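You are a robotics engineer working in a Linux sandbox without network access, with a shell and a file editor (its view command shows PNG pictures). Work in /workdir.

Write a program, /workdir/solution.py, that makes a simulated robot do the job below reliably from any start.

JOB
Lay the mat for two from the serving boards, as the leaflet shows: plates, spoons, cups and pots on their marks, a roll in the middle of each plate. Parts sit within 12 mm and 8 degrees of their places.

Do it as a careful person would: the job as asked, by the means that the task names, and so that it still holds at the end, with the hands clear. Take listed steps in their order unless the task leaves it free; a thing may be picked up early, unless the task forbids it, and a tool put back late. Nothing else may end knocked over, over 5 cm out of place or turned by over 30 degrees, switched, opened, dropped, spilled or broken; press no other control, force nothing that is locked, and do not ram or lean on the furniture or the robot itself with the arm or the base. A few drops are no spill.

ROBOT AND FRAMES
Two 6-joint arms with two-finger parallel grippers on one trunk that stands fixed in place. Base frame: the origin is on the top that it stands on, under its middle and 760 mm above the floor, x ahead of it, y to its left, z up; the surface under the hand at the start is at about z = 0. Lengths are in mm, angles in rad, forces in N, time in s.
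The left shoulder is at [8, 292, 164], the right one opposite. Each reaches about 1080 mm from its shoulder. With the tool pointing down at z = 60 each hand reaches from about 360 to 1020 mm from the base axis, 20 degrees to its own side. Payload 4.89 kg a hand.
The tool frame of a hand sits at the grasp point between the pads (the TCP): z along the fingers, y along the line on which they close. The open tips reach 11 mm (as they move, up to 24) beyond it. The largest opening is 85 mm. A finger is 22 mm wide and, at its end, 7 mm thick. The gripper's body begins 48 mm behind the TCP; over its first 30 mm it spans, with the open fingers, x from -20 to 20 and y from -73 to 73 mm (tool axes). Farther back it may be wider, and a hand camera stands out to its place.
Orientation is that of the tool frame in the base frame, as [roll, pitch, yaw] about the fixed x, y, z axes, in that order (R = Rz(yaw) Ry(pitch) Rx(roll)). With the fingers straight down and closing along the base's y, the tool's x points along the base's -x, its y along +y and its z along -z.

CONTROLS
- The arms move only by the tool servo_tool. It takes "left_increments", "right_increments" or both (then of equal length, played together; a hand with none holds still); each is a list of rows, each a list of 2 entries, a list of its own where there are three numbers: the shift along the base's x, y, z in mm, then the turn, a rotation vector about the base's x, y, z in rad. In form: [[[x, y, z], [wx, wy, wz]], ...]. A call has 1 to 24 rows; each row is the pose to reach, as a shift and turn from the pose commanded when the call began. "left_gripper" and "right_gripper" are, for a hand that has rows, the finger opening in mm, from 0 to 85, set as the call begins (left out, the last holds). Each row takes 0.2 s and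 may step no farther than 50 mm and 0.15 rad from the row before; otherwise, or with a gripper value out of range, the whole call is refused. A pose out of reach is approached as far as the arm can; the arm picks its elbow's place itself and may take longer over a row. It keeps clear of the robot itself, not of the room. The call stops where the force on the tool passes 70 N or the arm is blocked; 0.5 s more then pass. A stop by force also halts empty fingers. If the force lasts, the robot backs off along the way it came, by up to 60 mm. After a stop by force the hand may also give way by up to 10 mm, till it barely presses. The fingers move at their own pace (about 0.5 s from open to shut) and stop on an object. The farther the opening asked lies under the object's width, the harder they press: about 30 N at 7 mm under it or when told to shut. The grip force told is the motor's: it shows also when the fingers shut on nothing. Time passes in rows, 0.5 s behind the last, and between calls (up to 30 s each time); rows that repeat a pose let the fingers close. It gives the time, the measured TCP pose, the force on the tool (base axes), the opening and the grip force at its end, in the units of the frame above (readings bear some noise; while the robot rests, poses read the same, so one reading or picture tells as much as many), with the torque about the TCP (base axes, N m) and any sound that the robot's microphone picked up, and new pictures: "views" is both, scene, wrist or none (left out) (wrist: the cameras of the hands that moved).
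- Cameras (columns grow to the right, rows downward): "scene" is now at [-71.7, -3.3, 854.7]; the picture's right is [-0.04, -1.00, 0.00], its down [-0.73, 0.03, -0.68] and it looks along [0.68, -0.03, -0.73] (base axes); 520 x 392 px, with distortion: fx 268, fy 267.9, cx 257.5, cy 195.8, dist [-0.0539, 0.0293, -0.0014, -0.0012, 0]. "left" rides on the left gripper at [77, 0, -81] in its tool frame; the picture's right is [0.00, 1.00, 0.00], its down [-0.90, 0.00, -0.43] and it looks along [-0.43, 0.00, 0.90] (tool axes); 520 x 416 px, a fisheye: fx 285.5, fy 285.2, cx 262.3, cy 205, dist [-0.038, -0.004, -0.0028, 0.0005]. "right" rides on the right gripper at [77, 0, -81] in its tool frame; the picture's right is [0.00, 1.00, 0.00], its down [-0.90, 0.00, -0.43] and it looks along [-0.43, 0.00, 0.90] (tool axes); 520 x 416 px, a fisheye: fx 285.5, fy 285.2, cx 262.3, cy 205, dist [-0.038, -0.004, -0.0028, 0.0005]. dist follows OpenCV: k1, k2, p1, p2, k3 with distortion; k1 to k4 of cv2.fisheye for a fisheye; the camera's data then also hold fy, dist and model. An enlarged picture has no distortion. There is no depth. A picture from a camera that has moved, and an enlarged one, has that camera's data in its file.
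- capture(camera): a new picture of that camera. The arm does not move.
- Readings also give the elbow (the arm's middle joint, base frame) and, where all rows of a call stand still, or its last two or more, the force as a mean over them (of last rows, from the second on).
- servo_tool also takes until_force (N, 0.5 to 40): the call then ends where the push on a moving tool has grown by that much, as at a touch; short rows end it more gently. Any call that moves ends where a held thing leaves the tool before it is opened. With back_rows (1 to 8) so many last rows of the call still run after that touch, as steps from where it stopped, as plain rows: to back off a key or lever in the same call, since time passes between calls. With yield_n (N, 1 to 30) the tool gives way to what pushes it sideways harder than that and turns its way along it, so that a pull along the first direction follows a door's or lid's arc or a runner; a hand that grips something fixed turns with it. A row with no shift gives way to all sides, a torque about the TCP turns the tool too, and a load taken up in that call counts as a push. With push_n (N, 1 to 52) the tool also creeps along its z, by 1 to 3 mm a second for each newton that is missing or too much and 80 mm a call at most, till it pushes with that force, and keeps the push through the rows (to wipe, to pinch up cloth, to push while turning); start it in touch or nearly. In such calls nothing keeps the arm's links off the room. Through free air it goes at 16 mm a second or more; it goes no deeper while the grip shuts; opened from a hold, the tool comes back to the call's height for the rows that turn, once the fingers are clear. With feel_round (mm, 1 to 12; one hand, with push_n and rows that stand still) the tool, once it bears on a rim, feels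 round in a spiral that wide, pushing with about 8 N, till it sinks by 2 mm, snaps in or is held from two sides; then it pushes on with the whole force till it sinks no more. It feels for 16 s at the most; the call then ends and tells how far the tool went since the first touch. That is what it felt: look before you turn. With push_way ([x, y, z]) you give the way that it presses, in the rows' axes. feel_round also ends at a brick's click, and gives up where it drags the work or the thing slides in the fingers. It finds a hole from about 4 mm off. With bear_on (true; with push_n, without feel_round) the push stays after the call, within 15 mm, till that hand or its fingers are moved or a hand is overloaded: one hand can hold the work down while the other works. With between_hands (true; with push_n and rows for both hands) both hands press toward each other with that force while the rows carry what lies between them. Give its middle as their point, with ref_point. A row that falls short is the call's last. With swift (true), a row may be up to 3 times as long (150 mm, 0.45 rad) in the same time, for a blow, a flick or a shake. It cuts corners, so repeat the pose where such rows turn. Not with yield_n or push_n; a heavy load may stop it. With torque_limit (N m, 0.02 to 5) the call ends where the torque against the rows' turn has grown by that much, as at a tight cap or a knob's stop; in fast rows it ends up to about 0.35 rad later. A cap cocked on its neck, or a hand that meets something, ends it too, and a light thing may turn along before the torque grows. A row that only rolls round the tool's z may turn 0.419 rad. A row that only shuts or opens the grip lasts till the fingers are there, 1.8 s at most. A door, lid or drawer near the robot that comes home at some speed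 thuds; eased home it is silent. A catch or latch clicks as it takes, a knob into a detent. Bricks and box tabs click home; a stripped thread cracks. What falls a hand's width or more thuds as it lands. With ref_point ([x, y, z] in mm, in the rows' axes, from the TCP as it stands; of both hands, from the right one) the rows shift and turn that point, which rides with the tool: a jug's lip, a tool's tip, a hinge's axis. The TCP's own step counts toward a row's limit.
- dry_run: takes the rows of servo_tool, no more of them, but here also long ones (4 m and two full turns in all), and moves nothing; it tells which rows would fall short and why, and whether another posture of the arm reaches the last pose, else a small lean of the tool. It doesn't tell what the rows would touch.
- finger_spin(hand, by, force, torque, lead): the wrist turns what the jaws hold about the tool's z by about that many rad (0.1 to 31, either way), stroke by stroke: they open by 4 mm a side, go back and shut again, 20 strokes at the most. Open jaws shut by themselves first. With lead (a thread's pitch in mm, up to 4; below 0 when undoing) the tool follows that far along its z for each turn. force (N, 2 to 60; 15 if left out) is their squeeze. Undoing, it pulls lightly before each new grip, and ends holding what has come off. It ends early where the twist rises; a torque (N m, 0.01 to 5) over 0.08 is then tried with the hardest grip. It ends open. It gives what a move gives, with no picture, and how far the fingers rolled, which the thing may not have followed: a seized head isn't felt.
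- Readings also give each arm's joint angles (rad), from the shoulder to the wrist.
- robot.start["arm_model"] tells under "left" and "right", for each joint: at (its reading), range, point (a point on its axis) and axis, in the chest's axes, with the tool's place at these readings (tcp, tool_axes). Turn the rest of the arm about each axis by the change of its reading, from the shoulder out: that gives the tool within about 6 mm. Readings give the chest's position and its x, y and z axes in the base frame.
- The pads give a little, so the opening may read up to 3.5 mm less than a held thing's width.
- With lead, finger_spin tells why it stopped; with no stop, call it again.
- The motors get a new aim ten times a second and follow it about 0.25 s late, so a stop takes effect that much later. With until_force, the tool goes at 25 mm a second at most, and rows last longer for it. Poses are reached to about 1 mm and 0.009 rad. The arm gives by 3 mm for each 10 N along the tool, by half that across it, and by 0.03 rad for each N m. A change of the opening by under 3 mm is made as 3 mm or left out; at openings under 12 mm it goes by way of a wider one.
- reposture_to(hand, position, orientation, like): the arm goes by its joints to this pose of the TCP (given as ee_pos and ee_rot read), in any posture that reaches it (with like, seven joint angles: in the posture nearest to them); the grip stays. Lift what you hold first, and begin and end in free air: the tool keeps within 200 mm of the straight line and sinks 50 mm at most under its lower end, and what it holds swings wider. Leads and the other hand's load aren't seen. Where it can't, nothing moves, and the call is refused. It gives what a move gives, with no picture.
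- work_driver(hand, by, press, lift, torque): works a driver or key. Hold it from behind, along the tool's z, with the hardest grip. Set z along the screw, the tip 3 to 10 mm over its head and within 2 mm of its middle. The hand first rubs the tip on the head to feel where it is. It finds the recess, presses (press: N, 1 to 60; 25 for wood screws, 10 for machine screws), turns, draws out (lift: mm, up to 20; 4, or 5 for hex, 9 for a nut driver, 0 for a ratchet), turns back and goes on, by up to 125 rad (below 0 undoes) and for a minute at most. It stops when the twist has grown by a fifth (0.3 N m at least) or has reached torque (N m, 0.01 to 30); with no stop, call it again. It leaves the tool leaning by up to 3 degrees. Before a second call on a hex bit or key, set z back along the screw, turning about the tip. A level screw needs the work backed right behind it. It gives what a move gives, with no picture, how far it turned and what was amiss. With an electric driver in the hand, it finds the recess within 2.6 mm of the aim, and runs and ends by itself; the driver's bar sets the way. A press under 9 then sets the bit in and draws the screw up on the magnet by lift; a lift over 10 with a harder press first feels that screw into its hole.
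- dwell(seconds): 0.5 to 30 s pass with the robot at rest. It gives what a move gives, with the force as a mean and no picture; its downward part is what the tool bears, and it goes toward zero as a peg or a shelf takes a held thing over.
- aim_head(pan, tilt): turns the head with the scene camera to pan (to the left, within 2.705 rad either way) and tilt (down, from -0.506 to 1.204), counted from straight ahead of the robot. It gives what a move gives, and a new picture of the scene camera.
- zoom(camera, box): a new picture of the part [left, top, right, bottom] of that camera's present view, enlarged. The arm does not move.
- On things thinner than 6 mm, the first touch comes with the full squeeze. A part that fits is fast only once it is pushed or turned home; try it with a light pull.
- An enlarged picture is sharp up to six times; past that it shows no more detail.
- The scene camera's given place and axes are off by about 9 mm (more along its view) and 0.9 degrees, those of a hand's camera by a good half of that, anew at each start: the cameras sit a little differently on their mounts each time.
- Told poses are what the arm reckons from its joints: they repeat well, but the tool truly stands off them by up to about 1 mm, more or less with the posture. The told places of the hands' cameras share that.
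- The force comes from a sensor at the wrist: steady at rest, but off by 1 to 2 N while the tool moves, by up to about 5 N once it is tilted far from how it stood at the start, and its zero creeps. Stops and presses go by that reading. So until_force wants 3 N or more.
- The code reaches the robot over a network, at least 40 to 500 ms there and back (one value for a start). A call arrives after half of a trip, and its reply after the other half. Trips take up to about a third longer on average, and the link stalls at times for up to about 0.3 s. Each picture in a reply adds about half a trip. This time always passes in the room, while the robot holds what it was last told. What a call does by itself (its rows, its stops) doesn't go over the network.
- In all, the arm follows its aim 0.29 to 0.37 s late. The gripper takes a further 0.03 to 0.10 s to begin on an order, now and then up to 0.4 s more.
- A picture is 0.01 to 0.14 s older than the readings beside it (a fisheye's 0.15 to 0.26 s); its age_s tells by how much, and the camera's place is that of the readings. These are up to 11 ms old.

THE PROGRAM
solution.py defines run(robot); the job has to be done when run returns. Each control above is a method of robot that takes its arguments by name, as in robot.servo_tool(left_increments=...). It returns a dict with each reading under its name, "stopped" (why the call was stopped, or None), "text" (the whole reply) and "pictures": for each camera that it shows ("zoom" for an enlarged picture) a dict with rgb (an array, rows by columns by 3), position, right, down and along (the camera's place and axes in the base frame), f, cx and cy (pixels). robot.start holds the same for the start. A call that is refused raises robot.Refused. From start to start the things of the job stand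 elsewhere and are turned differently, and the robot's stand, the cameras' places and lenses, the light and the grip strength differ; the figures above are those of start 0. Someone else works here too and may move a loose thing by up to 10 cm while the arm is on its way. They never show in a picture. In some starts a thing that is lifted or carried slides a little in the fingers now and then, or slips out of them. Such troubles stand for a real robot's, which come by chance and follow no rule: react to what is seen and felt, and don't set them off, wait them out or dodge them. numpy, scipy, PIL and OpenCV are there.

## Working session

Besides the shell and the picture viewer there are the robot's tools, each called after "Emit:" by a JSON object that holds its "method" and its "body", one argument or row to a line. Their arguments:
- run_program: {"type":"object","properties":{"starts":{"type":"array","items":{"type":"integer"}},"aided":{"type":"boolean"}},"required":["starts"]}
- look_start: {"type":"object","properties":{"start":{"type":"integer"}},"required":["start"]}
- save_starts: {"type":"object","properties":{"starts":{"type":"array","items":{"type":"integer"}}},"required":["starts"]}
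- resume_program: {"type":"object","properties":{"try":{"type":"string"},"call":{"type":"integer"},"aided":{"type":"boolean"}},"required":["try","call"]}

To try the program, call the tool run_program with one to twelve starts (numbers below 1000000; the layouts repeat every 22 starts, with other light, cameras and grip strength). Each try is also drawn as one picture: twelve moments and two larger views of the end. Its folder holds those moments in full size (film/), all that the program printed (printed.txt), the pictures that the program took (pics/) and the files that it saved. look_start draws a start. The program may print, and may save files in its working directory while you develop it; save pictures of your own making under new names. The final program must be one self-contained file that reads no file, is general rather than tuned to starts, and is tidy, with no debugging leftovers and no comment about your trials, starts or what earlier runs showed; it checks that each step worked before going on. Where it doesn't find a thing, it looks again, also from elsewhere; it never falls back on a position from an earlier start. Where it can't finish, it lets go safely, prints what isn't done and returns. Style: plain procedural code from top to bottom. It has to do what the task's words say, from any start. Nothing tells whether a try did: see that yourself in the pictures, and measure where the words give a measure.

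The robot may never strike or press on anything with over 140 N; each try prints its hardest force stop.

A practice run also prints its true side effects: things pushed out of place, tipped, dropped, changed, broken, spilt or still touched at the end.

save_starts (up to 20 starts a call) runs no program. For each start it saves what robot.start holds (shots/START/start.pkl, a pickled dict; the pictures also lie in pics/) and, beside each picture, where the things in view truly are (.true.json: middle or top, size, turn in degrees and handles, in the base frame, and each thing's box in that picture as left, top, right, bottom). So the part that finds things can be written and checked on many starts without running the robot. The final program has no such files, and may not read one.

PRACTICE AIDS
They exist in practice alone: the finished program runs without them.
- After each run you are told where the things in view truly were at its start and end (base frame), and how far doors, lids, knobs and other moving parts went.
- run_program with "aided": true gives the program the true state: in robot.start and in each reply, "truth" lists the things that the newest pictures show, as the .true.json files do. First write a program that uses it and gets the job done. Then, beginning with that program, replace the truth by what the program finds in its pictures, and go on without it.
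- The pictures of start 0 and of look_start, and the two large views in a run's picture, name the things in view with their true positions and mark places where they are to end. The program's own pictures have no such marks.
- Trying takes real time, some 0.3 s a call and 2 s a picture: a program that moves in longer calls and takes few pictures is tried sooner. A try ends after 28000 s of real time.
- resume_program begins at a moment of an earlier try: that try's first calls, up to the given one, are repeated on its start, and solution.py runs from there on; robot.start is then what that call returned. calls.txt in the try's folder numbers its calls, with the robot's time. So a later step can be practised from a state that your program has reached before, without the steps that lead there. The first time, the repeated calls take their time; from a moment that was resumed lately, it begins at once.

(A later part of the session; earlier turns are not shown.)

```bash
cd /workdir && ls && wc -l src/*.py && cat dev/lg.sh && ls runs | tail -30
```

```text
body.py
dev
kin.py
lib0.py
mont.py
pics
runs
shots
show.py
showd.py
solution.py
src
start0
summ.py
summ.txt
t1.py
t2.py
t3.py
v
  255 src/a_base.py
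   96 src/b_views.py
   87 src/c_mat.py
  246 src/e_find.py
  286 src/f_plan.py
  284 src/g_job.py
 1254 total
#!/bin/bash
# usage: lg.sh run from to
awk -v a=${2:-0} -v b=${3:-99999} '{n=substr($1,2)+0; if(n>=a&&n<=b) print}' runs/$1/log.txt | grep -v "  print " | sed 's/stopped in row/row/; s/the force on the tool changed.*/touch/; s/ (\(left\|right\) hand)//; s/|  \[\]//; s/     */  /g' | cut -c1-${4:-165}
033_start73
033_start74
033_start75
033_start76
033_start77
033_start78
033_start79
033_start80
033_start81
033_start82
034_start81
035_start72
036_start72
037_start81
038_start81
039_start81
040_start72
041_start13
042_start81
043_start58
043_start70
043_start72
043_start83
043_start84
043_start85
043_start87
043_start88
043_start90
043_start92
043_start93
```

```bash
cd /workdir && cat src/a_base.py src/b_views.py src/c_mat.py
```

```text
"""Lay the table mat for two in the leaflet's order: plates, spoons, cups, pots, rolls.

Each hand calibrates its camera on the mat's print and then serves the place on its own side.
Before every move the side is surveyed; the first part that is off its mark is fetched, and the
next survey checks it. Lengths are in mm, angles in rad, all in the robot's base frame.
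"""
from itertools import product
from types import SimpleNamespace

import cv2
import numpy as np
from scipy.optimize import least_squares
from scipy.spatial import cKDTree
from scipy.spatial.transform import Rotation

SIDE = {"right": -1, "left": 1}
UP = np.array([0.0, 0.0, 1.0])
DOWN = np.diag([-1.0, 1.0, -1.0])


class Trouble(Exception):
    """A step did not go as planned."""


# ---------------------------------------------------------------- geometry

def turn(axis, angle):
    """Rotation matrices about the axis "x", "y" or "z"."""
    return Rotation.from_rotvec(np.multiply.outer(angle, np.eye(3)["xyz".index(axis)])).as_matrix()


def heading(angle):
    """Level unit vectors."""
    return np.stack([np.cos(angle), np.sin(angle), np.zeros_like(angle)], -1)


def length(v):
    return np.sqrt((v * v).sum(-1))


def unit(v):
    return v / (length(v)[..., None] + 1e-9)


def wrap(angle, period=2 * np.pi):
    return (angle + period / 2) % period - period / 2


def angle_between(a, b):
    """The angle of the rotation from a to b."""
    return np.arccos(np.clip(((a * b).sum((-1, -2)) - 1) / 2, -1, 1))


def into_frame(frame, points):
    """Points as seen from a level frame (x, y, z, yaw)."""
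    return (points - frame[:3]) @ turn("z", frame[3])


def from_frame(frame, points):
    return np.asarray(points, float) @ turn("z", frame[3]).T + frame[:3]


def placed(pose, points):
    """Points given in a body's frame, for one pose (position, rotation) of it or for rows of poses."""
    return pose[0][..., None, :] + points @ np.swapaxes(pose[1], -1, -2)


def compose(pose, inner):
    """The pose of something that has the pose `inner` in a body's frame."""
    return pose[0] + pose[1] @ inner[0], pose[1] @ inner[1]


def chain(*paths):
    """Poses and rows of poses, joined into one path."""
    return (np.concatenate([np.reshape(p[0], (-1, 3)) for p in paths]),
            np.concatenate([np.reshape(p[1], (-1, 3, 3)) for p in paths]))


def raised(pose, height):
    return pose[0] + np.multiply.outer(height, UP), pose[1]


def yaw_of(direction):
    return np.arctan2(direction[..., 1], direction[..., 0])


# ---------------------------------------------------------------- the arms

# The left arm; the right one is its mirror image.
SHOULDER = np.array([60.0, 420.0, 164.0])
UPPER_ARM, FOREARM, ARM_OFFSET, WRIST_LINK, TOOL_LENGTH = 425.0, 392.0, 134.0, 100.0, 242.0
JOINT_LOW = np.array([-1.6, -0.9, 0.22, -0.6, 0.55, -2.98])
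JOINT_HIGH = np.array([1.4, 1.6, 2.6, 4.0, 2.6, 2.98])


def arm_joints(hand, pos, rot):
    """Joint angles, elbow up, for rows of tool poses."""
    mirror = np.array([1, SIDE[hand], 1])
    tool_x, tool_z = rot[:, :, 0] * mirror, rot[:, :, 2] * mirror
    wrist = pos * mirror - TOOL_LENGTH * tool_z - SHOULDER
    swing = -np.arctan2(wrist[:, 1], wrist[:, 0]) - np.arcsin(
        np.minimum(ARM_OFFSET / length(wrist[:, :2]), 1))
    ahead, aside = heading(-swing), heading(np.pi / 2 - swing)
    dip = np.arctan2(-(tool_z * ahead).sum(1), -tool_z[:, 2])
    link = np.cos(dip)[:, None] * ahead - np.sin(dip)[:, None] * UP
    wrist = wrist - WRIST_LINK * link
    out, high = (wrist * ahead).sum(1), wrist[:, 2]
    bend = np.arccos(np.clip(
        (out ** 2 + high ** 2 - UPPER_ARM ** 2 - FOREARM ** 2) / (2 * UPPER_ARM * FOREARM), -1, 1))
    lean = np.arctan2(out, high) - np.arctan2(FOREARM * np.sin(bend), UPPER_ARM + FOREARM * np.cos(bend))
    nod = np.arccos(np.clip(-(tool_z * aside).sum(1), -1, 1))
    roll = np.arctan2((np.cross(link, tool_x) * tool_z).sum(1), -(link * tool_x).sum(1))
    return np.stack([swing, lean, bend, lean + bend - dip, nod, roll], 1)


def arm_shape(hand, joints):
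    """Tool positions, tool rotations and the points elbow, wrist 1, 2, 3 for rows of joint angles."""
    swing, lean, bend, flex, nod, roll = (joints[:, i, None] for i in range(6))
    ahead, aside = heading(-swing[:, 0]), heading(np.pi / 2 - swing[:, 0])
    dip = lean + bend - flex
    link = np.cos(dip) * ahead - np.sin(dip) * UP
    tool_z = -np.cos(nod) * aside - np.sin(nod) * (np.sin(dip) * ahead + np.cos(dip) * UP)
    tool_x = -np.cos(roll) * link + np.sin(roll) * np.cross(tool_z, link)
    elbow = SHOULDER + UPPER_ARM * (np.sin(lean) * ahead + np.cos(lean) * UP)
    first = elbow + FOREARM * (np.sin(lean + bend) * ahead + np.cos(lean + bend) * UP)
    second = first - ARM_OFFSET * aside
    third = second + WRIST_LINK * link
    mirror = np.array([1, SIDE[hand], 1])
    tool_x, tool_z = tool_x * mirror, tool_z * mirror
    rot = np.stack([tool_x, np.cross(tool_z, tool_x), tool_z], 2)
    return third * mirror + TOOL_LENGTH * tool_z, rot, np.stack([elbow, first, second, third], 1) * mirror


def tip_reach(opening):
    """How far the finger tips stand out beyond the grasp point."""
    return np.sqrt(57.0 ** 2 - (opening / 2 - 5.5) ** 2) - 32.3


def hand_balls(opening):
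    """Balls (x, y, z, radius) in the tool frame that cover the hand, its camera and its wrist."""
    tip, half = tip_reach(opening), opening / 2
    knuckle = 63 + 14 * opening / 85
    balls = [(50, 0, -110, 20)] + [(0, 0, -back, 45) for back in (115, 145, 180, 215, 250, 280)]
    for side in (-1, 1):
        balls += [(x, side * (half + 3.5), tip - back, 4) for x in (-7, 0, 7) for back in (4, 10, 16)]
        balls += [(x, side * (half + 7), tip - back, 7.5) for x in (-4.5, 4.5) for back in (23, 33)]
        for x in (-6, 6):
            balls += [(x, side * (half + 16), tip - 50, 14), (x, side * ((half + knuckle) / 2 + 2), tip - 70, 15),
                      (x, side * (knuckle - 14), tip - 92, 15)]
        balls += [(0, side * 20, -70, 22), (-44, side * 8, -105, 26), (82, side * 8, -102, 27)]
    return np.array(balls)


def arm_balls(hand, path, opening):
    """Centres (for each pose of the path) and radii of balls that cover the hand and the forearm."""
    elbow, first, second, third = arm_shape(hand, arm_joints(hand, *path))[2].transpose(1, 0, 2)
    links = [first + share * (elbow - first) for share in np.arange(0, 0.7, 0.08)]
    links += [first + share * (second - first) for share in (-0.2, 0.33, 0.66)]
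    links += [second + share * (third - second) for share in (-0.25, 0.1, 0.5)]
    balls = hand_balls(opening)
    return (np.concatenate([placed(path, balls[:, :3]), np.stack(links, 1)], 1),
            np.r_[balls[:, 3], np.full(len(links), 46.0)])


def within_reach(hand, path):
    joints = arm_joints(hand, *path)
    return ((joints > JOINT_LOW) & (joints < JOINT_HIGH)).all(1)


def straight(*poses, spacing=12.0):
    """A path (positions, rotations) along straight lines through the poses."""
    pieces = []
    for start, end in zip(poses, poses[1:]):
        spin = Rotation.from_matrix(end[1] @ start[1].T).as_rotvec()
        share = np.linspace(0, 1, int(max(length(end[0] - start[0]), 150 * length(spin)) / spacing) + 2)[1:, None]
        pieces.append((start[0] + share * (end[0] - start[0]), Rotation.from_rotvec(share * spin).as_matrix() @ start[1]))
    return chain(*pieces)


def by_joints(hand, start, end, rear=0.0):
    """The path between two poses on which all joints turn evenly, the arm rearing up by an angle meanwhile."""
    first, last = arm_joints(hand, *chain(start, end))
    up = rear * np.array([0, -1, 0, -1, 0, 0])
    stops = [first, first + up, last + up, last]
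    joints = [np.linspace(a, b, int(np.abs(b - a) @ [50, 50, 30, 15, 15, 10]) + 2) for a, b in zip(stops, stops[1:])]
    return arm_shape(hand, np.concatenate(joints))[:2]


# ---------------------------------------------------------------- commands

def hand_pose(job, hand):
    return (np.array(job.readings[hand + "_ee_pos"], float),
            Rotation.from_euler("xyz", job.readings[hand + "_ee_rot"]).as_matrix())


def holds(job, hand):
    """Whether the fingers press on something. The faint, unsteady force on a soft thing takes a few readings."""
    for _ in range(6):
        if job.readings[hand + "_finger_force"] > 0.45:
            return job.readings[hand + "_width"] > 0.9
        job.readings.update(job.robot.dwell(seconds=0.5))
    return False


def play(job, hand, poses, opening=None, **options):
    """Servo the hand through the poses. Gives the reason if it was stopped; a slide in the fingers is none."""
    if opening is not None:
        options[hand + "_gripper"] = float(opening)
    for _ in range(60):
        pos, rot = hand_pose(job, hand)
        rows = poses[:len(poses) if len(poses) <= 24 else min(24, len(poses) // 2)]
        options[hand + "_increments"] = [
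            [(p - pos).tolist(), Rotation.from_matrix(r @ rot.T).as_rotvec().tolist()] for p, r in rows]
        job.readings.update(job.robot.servo_tool(**options))
        stopped, (pos, rot) = job.readings["stopped"], hand_pose(job, hand)
        offsets = [length(p - pos) + 150 * angle_between(r, rot) for p, r in rows]
        if stopped and "left the tool" in stopped and holds(job, hand):
            poses = poses[np.argmin(offsets):]
        elif stopped or offsets[-1] > 15:
            return stopped or "it fell short"
        elif len(rows) == len(poses):
            return None
        else:
            poses = poses[len(rows):]
    return "it gets no farther"


def follow(job, hand, path, step=40.0, opening=None):
    """Run along a path in rows of at most `step` mm, starting and ending gently."""
    pos, rot = chain(hand_pose(job, hand), path)
    spins = Rotation.from_matrix(rot[1:] @ rot[:-1].transpose(0, 2, 1)).as_rotvec()
    cost = np.maximum(length(np.diff(pos, axis=0)) / step, length(spins) / min(0.13, step / 220)) + 1e-9
    marks = np.r_[0, np.cumsum(cost)]
    count = int(np.ceil(marks[-1])) + 2
    pace = np.minimum(1, 0.4 * np.minimum(np.arange(count) + 1, np.arange(count, 0, -1)))
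    poses = []
    for at in np.cumsum(pace) / pace.sum() * marks[-1]:
        i = min(np.searchsorted(marks, at) - 1, len(cost) - 1)
        share = (at - marks[i]) / cost[i]
        poses.append((pos[i] + share * (pos[i + 1] - pos[i]),
                      Rotation.from_rotvec(share * spins[i]).as_matrix() @ rot[i]))
    stopped = play(job, hand, poses + poses[-1:], opening)
    if stopped:
        raise Trouble(f"the {hand} hand was held up on its way ({stopped})")


def creep(job, hand, path, force, step=6.0):
    """Go slowly along a path until a touch. Gives how far the hand stopped short of its end."""
    poses = list(zip(*straight(hand_pose(job, hand), *zip(*path), spacing=step)))
    play(job, hand, poses, until_force=force)
    return length(hand_pose(job, hand)[0] - poses[-1][0])


def set_fingers(job, hand, opening):
    play(job, hand, [hand_pose(job, hand)] * 4, opening)


# ---------------------------------------------------------------- pictures

# Tints, as the logarithms of red / green and green / blue under white light.
STEEL, CRUST, GREEN = (0.0, 0.03), (0.28, 0.68), (-0.72, 0.57)
WOOD, MAT_RED, FLASK_ORANGE = (0.13, 0.28), (0.70, 0.08), (0.45, 0.56)


def make_view(picture, pose, opening, side):
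    """A hand camera's picture with its corrected camera, its tints and edges, and where it sees freely."""
    view = SimpleNamespace(
        told=(np.array(picture["position"], float), np.array([picture[k] for k in ("right", "down", "along")])),
        focal=np.array([picture["f"], picture.get("fy", picture["f"])]),
        middle=np.array([picture["cx"], picture["cy"]]),
        fisheye=picture["dist"] if picture.get("model") == "fisheye" else None)
    correct(view, side.correction)
    view.logs = np.log(cv2.GaussianBlur(picture["rgb"].astype(np.float32), (0, 0), 1.0) + 12)
    view.tint = -np.diff(view.logs, axis=2) - side.white
    view.free = np.zeros(view.logs.shape[:2], np.float32)
    view.free[3:-3, 3:-3] = 1
    for ball in hand_balls(opening):
        centre = pose[0] + pose[1] @ ball[:3]
        if ball[2] > -60:
            size = view.focal[0] * (ball[3] + 3) / ((centre - view.place) @ view.axes[2])
            cv2.circle(view.free, project(view, centre).astype(int).tolist(), int(size), 0, -1)
    leaflet = side.leaflet[(side.leaflet - view.place) @ view.axes[2] > 30]
    if view.fisheye is None and len(leaflet) > 2:
        cv2.fillConvexPoly(view.free, cv2.convexHull(project(view, leaflet).astype(np.int32)), 0)
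    sharp = edge_field(view.logs, 0.012) * view.free[..., None]
    view.edges = (cv2.GaussianBlur(sharp, (0, 0), 2.5), sharp)
    return view


def take_view(job, hand, wide=False):
    if wide:
        picture = job.robot.capture(camera=hand)["pictures"][hand]
    else:
        picture = job.robot.zoom(camera=hand, box=[122, 30, 402, 290])["pictures"]["zoom"]
    return make_view(picture, hand_pose(job, hand), job.readings[hand + "_width"], job.sides[hand])


def edge_field(image, faint):
    """Cosine and sine of twice the direction across the edges, scaled to at most 1 on an edge's crest."""
    across, down = cv2.Sobel(image, -1, 1, 0) / 8, cv2.Sobel(image, -1, 0, 1) / 8
    slope = np.sqrt((across ** 2 + down ** 2).sum(2)) + 1e-6
    scale = slope * (cv2.dilate(slope, np.ones((5, 5))) + faint)
    return np.dstack([(across ** 2 - down ** 2).sum(2) / scale, (2 * across * down).sum(2) / scale])


def edge_pattern(steps):
    """What the edge field shows on lines that run along these pixel steps."""
    across, down = unit(steps).T
    return np.stack([down ** 2 - across ** 2, -2 * across * down], 1)


def correct(view, correction):
    """Shift (mm) and turn (mrad) the told camera in its own axes."""
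    view.place = view.told[0] + correction[:3] @ view.told[1]
    view.axes = Rotation.from_rotvec(correction[3:] / 1000).as_matrix().T @ view.told[1]


def project(view, points):
    local = (points - view.place) @ view.axes.T
    flat = local[..., :2] / np.maximum(local[..., 2:], 1e-3)
    if view.fisheye is not None:
        radius = length(flat)[..., None] + 1e-9
        angle = np.arctan(radius)
        flat = flat / radius * angle * np.polyval([*view.fisheye[::-1], 1], angle ** 2)
    return np.clip(flat * view.focal + view.middle, -9999, 9999)


def sample(image, pixels):
    """The image's values at pixel positions; zero outside."""
    grid = pixels.reshape(-1, pixels.shape[-2], 2).astype(np.float32)
    return cv2.remap(image, grid, None, cv2.INTER_LINEAR).reshape(pixels.shape[:-1] + image.shape[2:])


def level_grid(low, high, cell, height):
    xs, ys = np.meshgrid(np.arange(low[0], high[0], cell), np.arange(low[1], high[1], cell), indexing="ij")
    return np.dstack([xs, ys, np.full(xs.shape, float(height))])


def tint_match(tint, wanted):
    """1 for the wanted tint, falling to 0 for others."""
    return np.exp(-((tint - wanted) ** 2).sum(-1) / (2 * (0.09 + 0.13 * length(np.array(wanted))) ** 2))


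def tint_map(views, grid, wanted):
    """How well the tint at each point of a grid matches, over the views that see it."""
    total, weight = 0.0, 0.01
    for view in views:
        pixels = project(view, grid)
        free = sample(view.free, pixels)
        total, weight = total + free * tint_match(sample(view.tint, pixels), wanted), weight + free
    return total / weight


# ---------------------------------------------------------------- the mat and the boards

MAT_HALF, MAT_TOP = np.array([150.0, 310.0]), 4.0
BOARD_HALF, BOARD_TOP = np.array([170.0, 150.0]), 8.0
TABLE_AREA = (300, -1000), (1200, 1000)
# The print, from the mat's middle: ovals as (x, y, half length, half width).
PRINTED_OVALS = [(25.5, -182, 117, 117), (25.5, -182, 70, 70), (25.5, 118, 117, 117), (25.5, 118, 70, 70),
                 (-108.7, -36.4, 31, 31), (-108.7, 264, 31, 31), (-118.7, 39.6, 22, 22), (-118.6, -277.3, 22, 22),
                 (-20.5, -36.3, 29.2, 21.9), (-20.5, 264.2, 29.2, 21.9)]


def printed_lines():
    """Points on the mat's printed lines and the directions across them."""
    points, across = [], []
    for x, y, a, b in PRINTED_OVALS:
        ring = heading(np.linspace(0, 2 * np.pi, 48, endpoint=False))
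        points.append(ring * [a, b, 0] + [x, y, 0])
        across.append(ring)
    for axis, side in product((0, 1), (-1, 1)):
        out, along = np.eye(3)[axis], np.eye(3)[1 - axis]
        points.append(side * (MAT_HALF[axis] - 2.5) * out + np.linspace(-0.93, 0.93, 48)[:, None] * along * MAT_HALF[1 - axis])
        across.append(np.tile(out, (48, 1)))
    return np.concatenate(points), np.concatenate(across)


def spot_sheet(views, tint, half, top, area):
    """The rough frame of the rectangle of this tint and half size that fits best in the area, or None."""
    grid = level_grid(*area, 4, top)
    tinted = tint_map(views, grid, tint)
    reach = 4 * int(length(half) / 4 + 8)
    patch = level_grid((-reach, -reach), (reach + 1, reach + 1), 4, 0)
    best, frame = 0.12, None
    for yaw in np.linspace(-0.6, 0.6, 41):
        beyond = (np.abs(patch @ turn("z", yaw))[..., :2] - half).max(2)
        shape = (beyond < 0) - 2.0 * ((beyond > 0) & (beyond < 16))
        fit = cv2.filter2D(tinted, -1, shape / (beyond < 0).sum(), borderType=cv2.BORDER_CONSTANT)
        if fit.max() > best:
            best, frame = fit.max(), np.r_[grid.reshape(-1, 3)[fit.argmax()], yaw]
    return frame


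def fit_print(views, frame, correction=None):
    """Fit the mat's frame, and the camera's correction if one is given, to the printed lines.

    Gives both, and the share of the lines in view that were found where the fit puts them.
    """
    points, across = printed_lines()
    values = np.r_[frame[[0, 1, 3]], [] if correction is None else correction]

    def pixels_of(values, shifts):
        mat = np.array([values[0], values[1], MAT_TOP, values[2]])
        for view in views:
            if correction is not None:
                correct(view, values[3:])
            yield project(view, from_frame(mat, points[:, None] + shifts[:, None] * across[:, None]))

    def misfits(values):
        parts = [((pixels[rows, 0] - seen) * normal).sum(1)
                 for pixels, (rows, seen, normal) in zip(pixels_of(values, np.zeros(1)), found)]
        return np.concatenate(parts + [values[3:] / 10])

    for reach in (18, 14, 9, 5, 3, 3):
        found, in_view = [], 0
        for view, pixels in zip(views, pixels_of(values, np.arange(-reach - 4, reach + 4.1, 0.25))):
            light, clear = sample(view.logs, pixels)[..., 1], sample(view.free, pixels).min(1) > 0.99
            ridge = light[:, 16:-16] - np.maximum(light[:, :-32], light[:, 32:])
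            peak = np.where(ridge >= 0.7 * ridge.max(1, keepdims=True), light[:, 16:-16], 0).argmax(1) + 16
            rows = np.flatnonzero(clear & (ridge.max(1) > 0.15))
            along = project(view, from_frame(np.array([values[0], values[1], MAT_TOP, values[2]]),
                                             points[rows] + np.cross(UP, across[rows]))) - pixels[rows, pixels.shape[1] // 2]
            found.append((rows, pixels[rows, peak[rows]], unit(along[:, ::-1] * [1, -1])))
            in_view += clear.sum()
        fit = least_squares(misfits, values, loss="cauchy", f_scale=reach / 4, x_scale="jac")
        values = fit.x
    share = (np.abs(misfits(values)) < 1.5).sum() / max(in_view, 200)
    return np.array([values[0], values[1], MAT_TOP, values[2]]), values[3:], share


def ground(side, points):
    """The height of the board, the mat or the table under the points."""
    if side.board is None:
        return np.full(points.shape[:-1], BOARD_TOP)
    on_mat, on_board = ((np.abs(into_frame(frame, points)[..., :2]) < half + 3).all(-1)
                        for frame, half in ((side.mat, MAT_HALF), (side.board, BOARD_HALF)))
    return np.maximum(on_mat * MAT_TOP, on_board * BOARD_TOP)
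```

```bash
cd /workdir && cat src/e_find.py
```

```text
# ---------------------------------------------------------------- the parts and how they look

def ring(radius, z, count=40):
    """A closed loop around the z axis."""
    return heading(np.linspace(0, 2 * np.pi, count + 1)) * radius + z * UP


def evenly(line, spacing):
    """Points at even distances along a line."""
    marks = np.r_[0, np.cumsum(length(np.diff(line, axis=0)))]
    at = np.linspace(0, marks[-1], int(marks[-1] / spacing) + 2)
    return np.stack([np.interp(at, marks, column) for column in line.T], 1)


def spots(*rings):
    return np.concatenate([ring(radius, z, 6)[1:] for radius, z in rings])


def rounded_box(a, b, z):
    loop = ring(1, 0)
    return (loop / np.cbrt((np.abs(loop) ** 3).sum(1, keepdims=True)) * [a, b, 0]) @ turn("z", -0.03) + z * UP


SECTORS = 8
LYING = turn("y", np.pi / 2)
BOWL = np.array([60.0, 0.0, 0.0])
HANDLE_EDGE = np.array([(-86, 1, -5), (-80, 4, -4), (-68, 5.8, -2), (-48, 6.5, 1), (-25, 5.7, 4), (0, 4.1, 6), (28, 3, 7)])
ROLL_GROOVE = np.array([(-16, -14, 17), (-8, -15, 17), (0, -14, 17), (7, -9, 17), (11, -5, 17)])

# Each part in its own frame (origin in its middle, z up): half its height, the loops that span its
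# hull, the edges that show on top, spots of known tint, and the height of its plainest outline.
PARTS = {
    "plate": SimpleNamespace(
        size=(115, 115, 13.5), hull=[], level=11, tint=STEEL, spots=spots((60, -11), (102, 11)),
        edges=[ring(114.3, 12), ring(90.5, 8), ring(73, -8), ring(46.5, -10.5)]),
    "spoon": SimpleNamespace(
        size=(87, 20, 8.5), hull=[], level=4, tint=STEEL,
        spots=np.r_[spots((8, 3), (14, 3)) + BOWL, HANDLE_EDGE[2:] * [1, 0, 1]],
        edges=[ring(1, 4) * [26.5, 20.3, 1] + BOWL, HANDLE_EDGE[1:], HANDLE_EDGE[1:] * [1, -1, 1],
               np.r_[HANDLE_EDGE[2::-1], HANDLE_EDGE[:3] * [1, -1, 1]]]),
    "cup": SimpleNamespace(
        size=(27.5, 27.5, 36), hull=[ring(27.3, 35.5), ring(23.5, -34)], level=35, tint=STEEL, spots=spots((7, 29), (16, 29)),
        edges=[ring(26.3, 35)]),
    "salt pot": SimpleNamespace(
        size=(18, 18, 37), hull=[ring(11, 37), ring(17.3, 31), ring(18, 10), ring(18, -36)], level=32, tint=STEEL,
        spots=spots((5, 35), (12, 33)), edges=[ring(17.3, 32)]),
    "toothpick pot": SimpleNamespace(
        size=(18, 18, 37), hull=[ring(17.5, 37), ring(18, 20), ring(17, -36)], level=35, tint=GREEN,
        spots=spots((5, 29), (12, 29)), edges=[ring(17.2, 37)]),
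    "roll": SimpleNamespace(
        size=(35.5, 27, 20.5), level=-3, tint=CRUST, spots=spots((8, 5), (20, 0)) * [1.35, 1, 1], edges=[],
        hull=[rounded_box(*size) for size in ((32, 21.5, -20), (32.5, 24, -14), (34.7, 26.9, -5), (33.7, 26.6, 4),
                                              (28.5, 23.5, 12), (16, 14, 18))]),
}


def is_lying(pose):
    return pose[1][2, 2] < 0.7


def outline(kind, pose, view):
    """Where edges should show (in the part's frame), their pattern, and weights for groups of them.

    The part's plainest line makes one group for each sector, and each further line one more.
    """
    part, (pos, rot) = PARTS[kind], pose
    lines = list(part.edges)
    if part.hull:
        body = np.concatenate(part.hull)
        corners = cv2.convexHull(project(view, pos + body @ rot.T).astype(np.float32), returnPoints=False)[:, 0]
        hull = body[np.r_[corners, corners[0]]]
        lines = [hull] if is_lying(pose) else lines + [hull]
    lines = [evenly(line, 12 if kind == "plate" else 3) for line in lines]
    steps = np.concatenate([np.diff(project(view, pos + line @ rot.T), axis=0) for line in lines])
    points = np.concatenate([(line[1:] + line[:-1]) / 2 for line in lines])
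    number = np.concatenate([np.full(len(line) - 1, i) for i, line in enumerate(lines)])
    out = ((points - lines[0].mean(0)) / (np.ptp(lines[0], axis=0) + 1)) @ rot.T
    group = np.where(number > 0, SECTORS - 1 + number, np.arctan2(out[:, 1], out[:, 0]) // (2 * np.pi / SECTORS) % SECTORS)
    groups = np.arange(SECTORS + len(lines) - 1)[:, None] == group
    return points, edge_pattern(steps), groups / np.maximum(groups.sum(1, keepdims=True), 1)


def verdict(groups, tint, floor):
    """One score from the agreement of each group of edges and of the tint."""
    logs = np.log(np.maximum(groups, floor))
    rest = logs[SECTORS:] if len(logs) > SECTORS else logs
    return np.exp(0.65 * logs[:SECTORS].mean(0) + 0.35 * rest.mean(0)) * (0.15 + 0.85 * tint ** 2)


def match(views, kind, pose, positions, rotations, sharp=True):
    """How well the pictures agree with each of many poses near `pose`, from 0 to about 1."""
    part, sums, counts = PARTS[kind], 0.02, 0.15
    for view in views:
        if (pose[0] - view.place) @ view.axes[2] < 40:
            continue
        points, pattern, groups = outline(kind, pose, view)
        seen, spots_seen = (sample(view.free, project(view, pose[0] + p @ pose[1].T)) for p in (points, part.spots))
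        if seen.mean() < 0.15:
            continue
        field, tints = (sample(image, project(view, positions[:, None] + p @ rotations.transpose(0, 2, 1)))
                        for image, p in ((view.edges[sharp], points), (view.tint, part.spots)))
        edges = (field * pattern).sum(2)
        if sharp:
            edges = 1.4 * edges ** 3 / (length(field) + 1e-6)
        sums = sums + np.vstack([groups * seen @ edges.T, tint_match(tints, part.tint) @ spots_seen])
        counts = counts + np.r_[groups @ seen, spots_seen.sum()][:, None]
    if np.isscalar(sums):
        return np.zeros(len(positions))
    means = sums / counts
    return verdict(means[:-1], means[-1], 0.02 if sharp else 0.05) * at_rest(kind, positions, rotations)


def lowest(kind, positions, rotations):
    """The height of the part's lowest point."""
    part = PARTS[kind]
    if not part.hull:
        return positions[..., 2] - part.size[2]
    return positions[..., 2] + (rotations[..., 2, :] @ np.concatenate(part.hull).T).min(-1)


def at_rest(kind, positions, rotations):
    """1 for poses in which a part rests flat on the table, the mat or a board; less for others."""
    gap = np.maximum(np.abs(lowest(kind, positions, rotations) - 4) - 4, 0)
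    tilt = np.arccos(np.clip(rotations[..., 2, 2], -1, 1))
    return (0.7 + 0.3 * np.exp(-(gap / 6) ** 2)) * (0.8 + 0.2 * np.exp(-(wrap(tilt, np.pi / 2) / 0.3) ** 2))


def refine(views, kind, poses, spread):
    """Climb from each pose to the best one nearby, dropping the weaker ones on the way.

    `spread` is the first width of the search along and about x, y and z.
    """
    random = np.random.default_rng(0)
    tries = [SimpleNamespace(kind=kind, pose=pose, cloud=np.diag(np.square(spread))) for pose in poses]
    for stage, keep in enumerate((40, 20, 12, 8, 6, 4, 3, 2, 2, 2, 2, 1)):
        for this in tries:
            steps = random.multivariate_normal(np.zeros(6), this.cloud, 160, method="eigh")
            rotations = Rotation.from_rotvec(steps[:, 3:]).as_matrix() @ this.pose[1]
            scores = match(views, kind, this.pose, this.pose[0] + steps[:, :3], rotations, stage > 2)
            best = steps[np.argsort(-scores)[:20]]
            this.pose = this.pose[0] + best[:, :3].mean(0), Rotation.from_rotvec(best[:, 3:].mean(0)).as_matrix() @ this.pose[1]
            this.cloud, this.score = 0.25 * this.cloud + 0.75 * best.T @ best / len(best), scores.max()
        tries = sorted(tries, key=lambda this: -this.score)[:keep]
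    return tries[0]


def likely_poses(views, kind, area, height, rotations, count):
    """The best poses from a search over the whole area, in the pictures laid flat at the outline's height."""
    part, cell = PARTS[kind], 2.0
    lift = part.level * rotations[0][2, 2]
    grid = level_grid(*area, cell, height + lift)
    layers, weight = np.zeros(grid.shape, np.float32), np.zeros(grid.shape[:2], np.float32)
    for view in views:
        pixels = project(view, grid)
        free = cv2.erode(sample(view.free, pixels), np.ones((3, 3)))
        found = np.dstack([edge_field(sample(view.logs, pixels), 0.025), tint_match(sample(view.tint, pixels), part.tint)])
        layers, weight = layers + found * free[..., None], weight + free
    layers = cv2.GaussianBlur(layers / (weight[..., None] + 0.3), (0, 0), 1.0)
    above = SimpleNamespace(place=1e4 * UP, axes=np.array([[0, 1, 0], [1, 0, 0], [0, 0, -1]]), focal=1e4 / cell,
                            middle=0, fisheye=None)
    margin = 64
    layers = np.stack([np.pad(layer, margin) for layer in cv2.split(layers)])

    def moved(points):
        for column, row in np.rint(project(above, points)).astype(int) + margin:
            yield layers[:, row:row + grid.shape[0], column:column + grid.shape[1]]

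    peaks = []
    for rot in rotations:
        points, pattern, groups = outline(kind, (np.zeros(3), rot), above)
        edges = np.full((len(groups),) + weight.shape, 0.1, np.float32)
        for layer, group, (a, b) in zip(moved(points @ rot.T), groups.argmax(0), pattern * groups.max(0)[:, None]):
            edges[group] += cv2.addWeighted(layer[0], a, layer[1], b, 0)
        score = verdict(edges, sum(layer[2] for layer in moved(part.spots @ rot.T)) / len(part.spots), 0.1)
        tops = np.flatnonzero(score == cv2.dilate(score, np.ones((9, 9))))
        tops = tops[np.argsort(-score.flat[tops])[:5 * count]]
        peaks += [(score.flat[i], grid.reshape(-1, 3)[i] - lift * UP, rot) for i in tops]
    poses = []
    for _, pos, rot in sorted(peaks, key=lambda peak: -peak[0])[:30 * count]:
        if sum(length(pos - other) < 25 for other, _ in poses) < 4:
            poses.append((pos, rot))
    return poses[:count]


def swung_spoons(views, pose):
    """The best poses of a spoon that is swung about its bowl, which shows more plainly than its handle."""
    bowl, found = compose(pose, (BOWL, np.eye(3)))[0], []
    for yaw in np.arange(0, 2 * np.pi, 0.15):
        rotations = turn("z", yaw + np.linspace(-0.075, 0.075, 15))
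        rotations = (rotations[:, None] @ turn("y", np.array([0, 0.05, -0.05, 0.12, -0.12]))).reshape(-1, 3, 3)
        positions = bowl - rotations @ BOWL
        scores = match(views, "spoon", (positions[35], rotations[35]), positions, rotations)
        found.append((scores.max(), (positions[scores.argmax()], rotations[scores.argmax()])))
    return [pose for _, pose in sorted(found, key=lambda entry: -entry[0])[:4]]


def find(views, kind, area, last, taken):
    """The part's pose and its score, or None.

    Unless it shows where and as it last did, it is sought all over the area but for the places taken.
    """
    size, yaws = PARTS[kind].size, {"spoon": np.arange(0, 2 * np.pi, 0.1), "roll": np.arange(0, np.pi, 0.25)}
    lean, spin = {"plate": (0.01, 0), "spoon": (0.02, 0.05), "roll": (0.05, 0.12)}.get(kind, (0.06, 0.04))
    best = SimpleNamespace(pose=None, score=0.0)

    def attempt(poses, spread, lean=lean, spin=spin):
        poses = [pose for pose in poses if all(length((pose[0] - other)[:2]) > 30 for other in taken)]
        if poses:
            found = refine(views, kind, poses, (spread, spread, 3, lean, lean, spin))
            score = found.score * (0.8 if is_lying(found.pose) else 1)
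            if score > best.score:
                best.pose, best.score = found.pose, score

    if last:
        attempt([last.pose], 2)
        if best.score > max(0.22, 0.8 * last.score) and length(best.pose[0] - last.pose[0]) < 4:
            return best
    attempt(likely_poses(views, kind, area, size[2] + 6, turn("z", yaws.get(kind, np.zeros(1))), 24), 3)
    if best.score < 0.25 and size[2] > size[0]:
        poses = likely_poses(views, kind, area, size[0] + 3, turn("z", np.arange(0, 2 * np.pi, 0.17)) @ LYING, 50)
        attempt(poses + [(pos, turn("z", np.pi) @ rot) for pos, rot in poses], 6)
    if best.pose and kind == "spoon":
        attempt(swung_spoons(views, best.pose), 1.5, spin=0.015)
    elif best.pose:
        attempt([(best.pose[0] + shift, best.pose[1]) for shift in ring(5, 0, 4)], 2, lean=0.05)
    return best if best.score > 0.18 else None


def straightened(side, views, kind, pose):
    """The pose without the slight tilt that comes of noise; a roll's knot tells which way round it is."""
    pos, rot = pose
    if is_lying(pose):
        return pos, turn("z", yaw_of(rot[:, 2])) @ LYING
    level = turn("z", yaw_of(rot[:, 0]))
    if kind == "roll":
        light = [sum(sample(view.logs, project(view, placed((pos, way), ROLL_GROOVE)))[:, 1].sum() for view in views
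                     if sample(view.free, project(view, placed((pos, level), ring(20, 17)))).min() > 0.9)
                 for way in (level, turn("z", np.pi) @ level)]
        return pos, level if light[0] <= light[1] else turn("z", np.pi) @ level
    if kind == "plate":
        under = ground(side, pos + ring(30, 0)) + PARTS[kind].size[2]
        if np.ptp(under) == 0 and abs(under[0] - pos[2]) < 6:
            pos = np.r_[pos[:2], under[0]]
    return pos, level if kind == "spoon" or rot[2, 2] > np.cos(0.09) else rot
```

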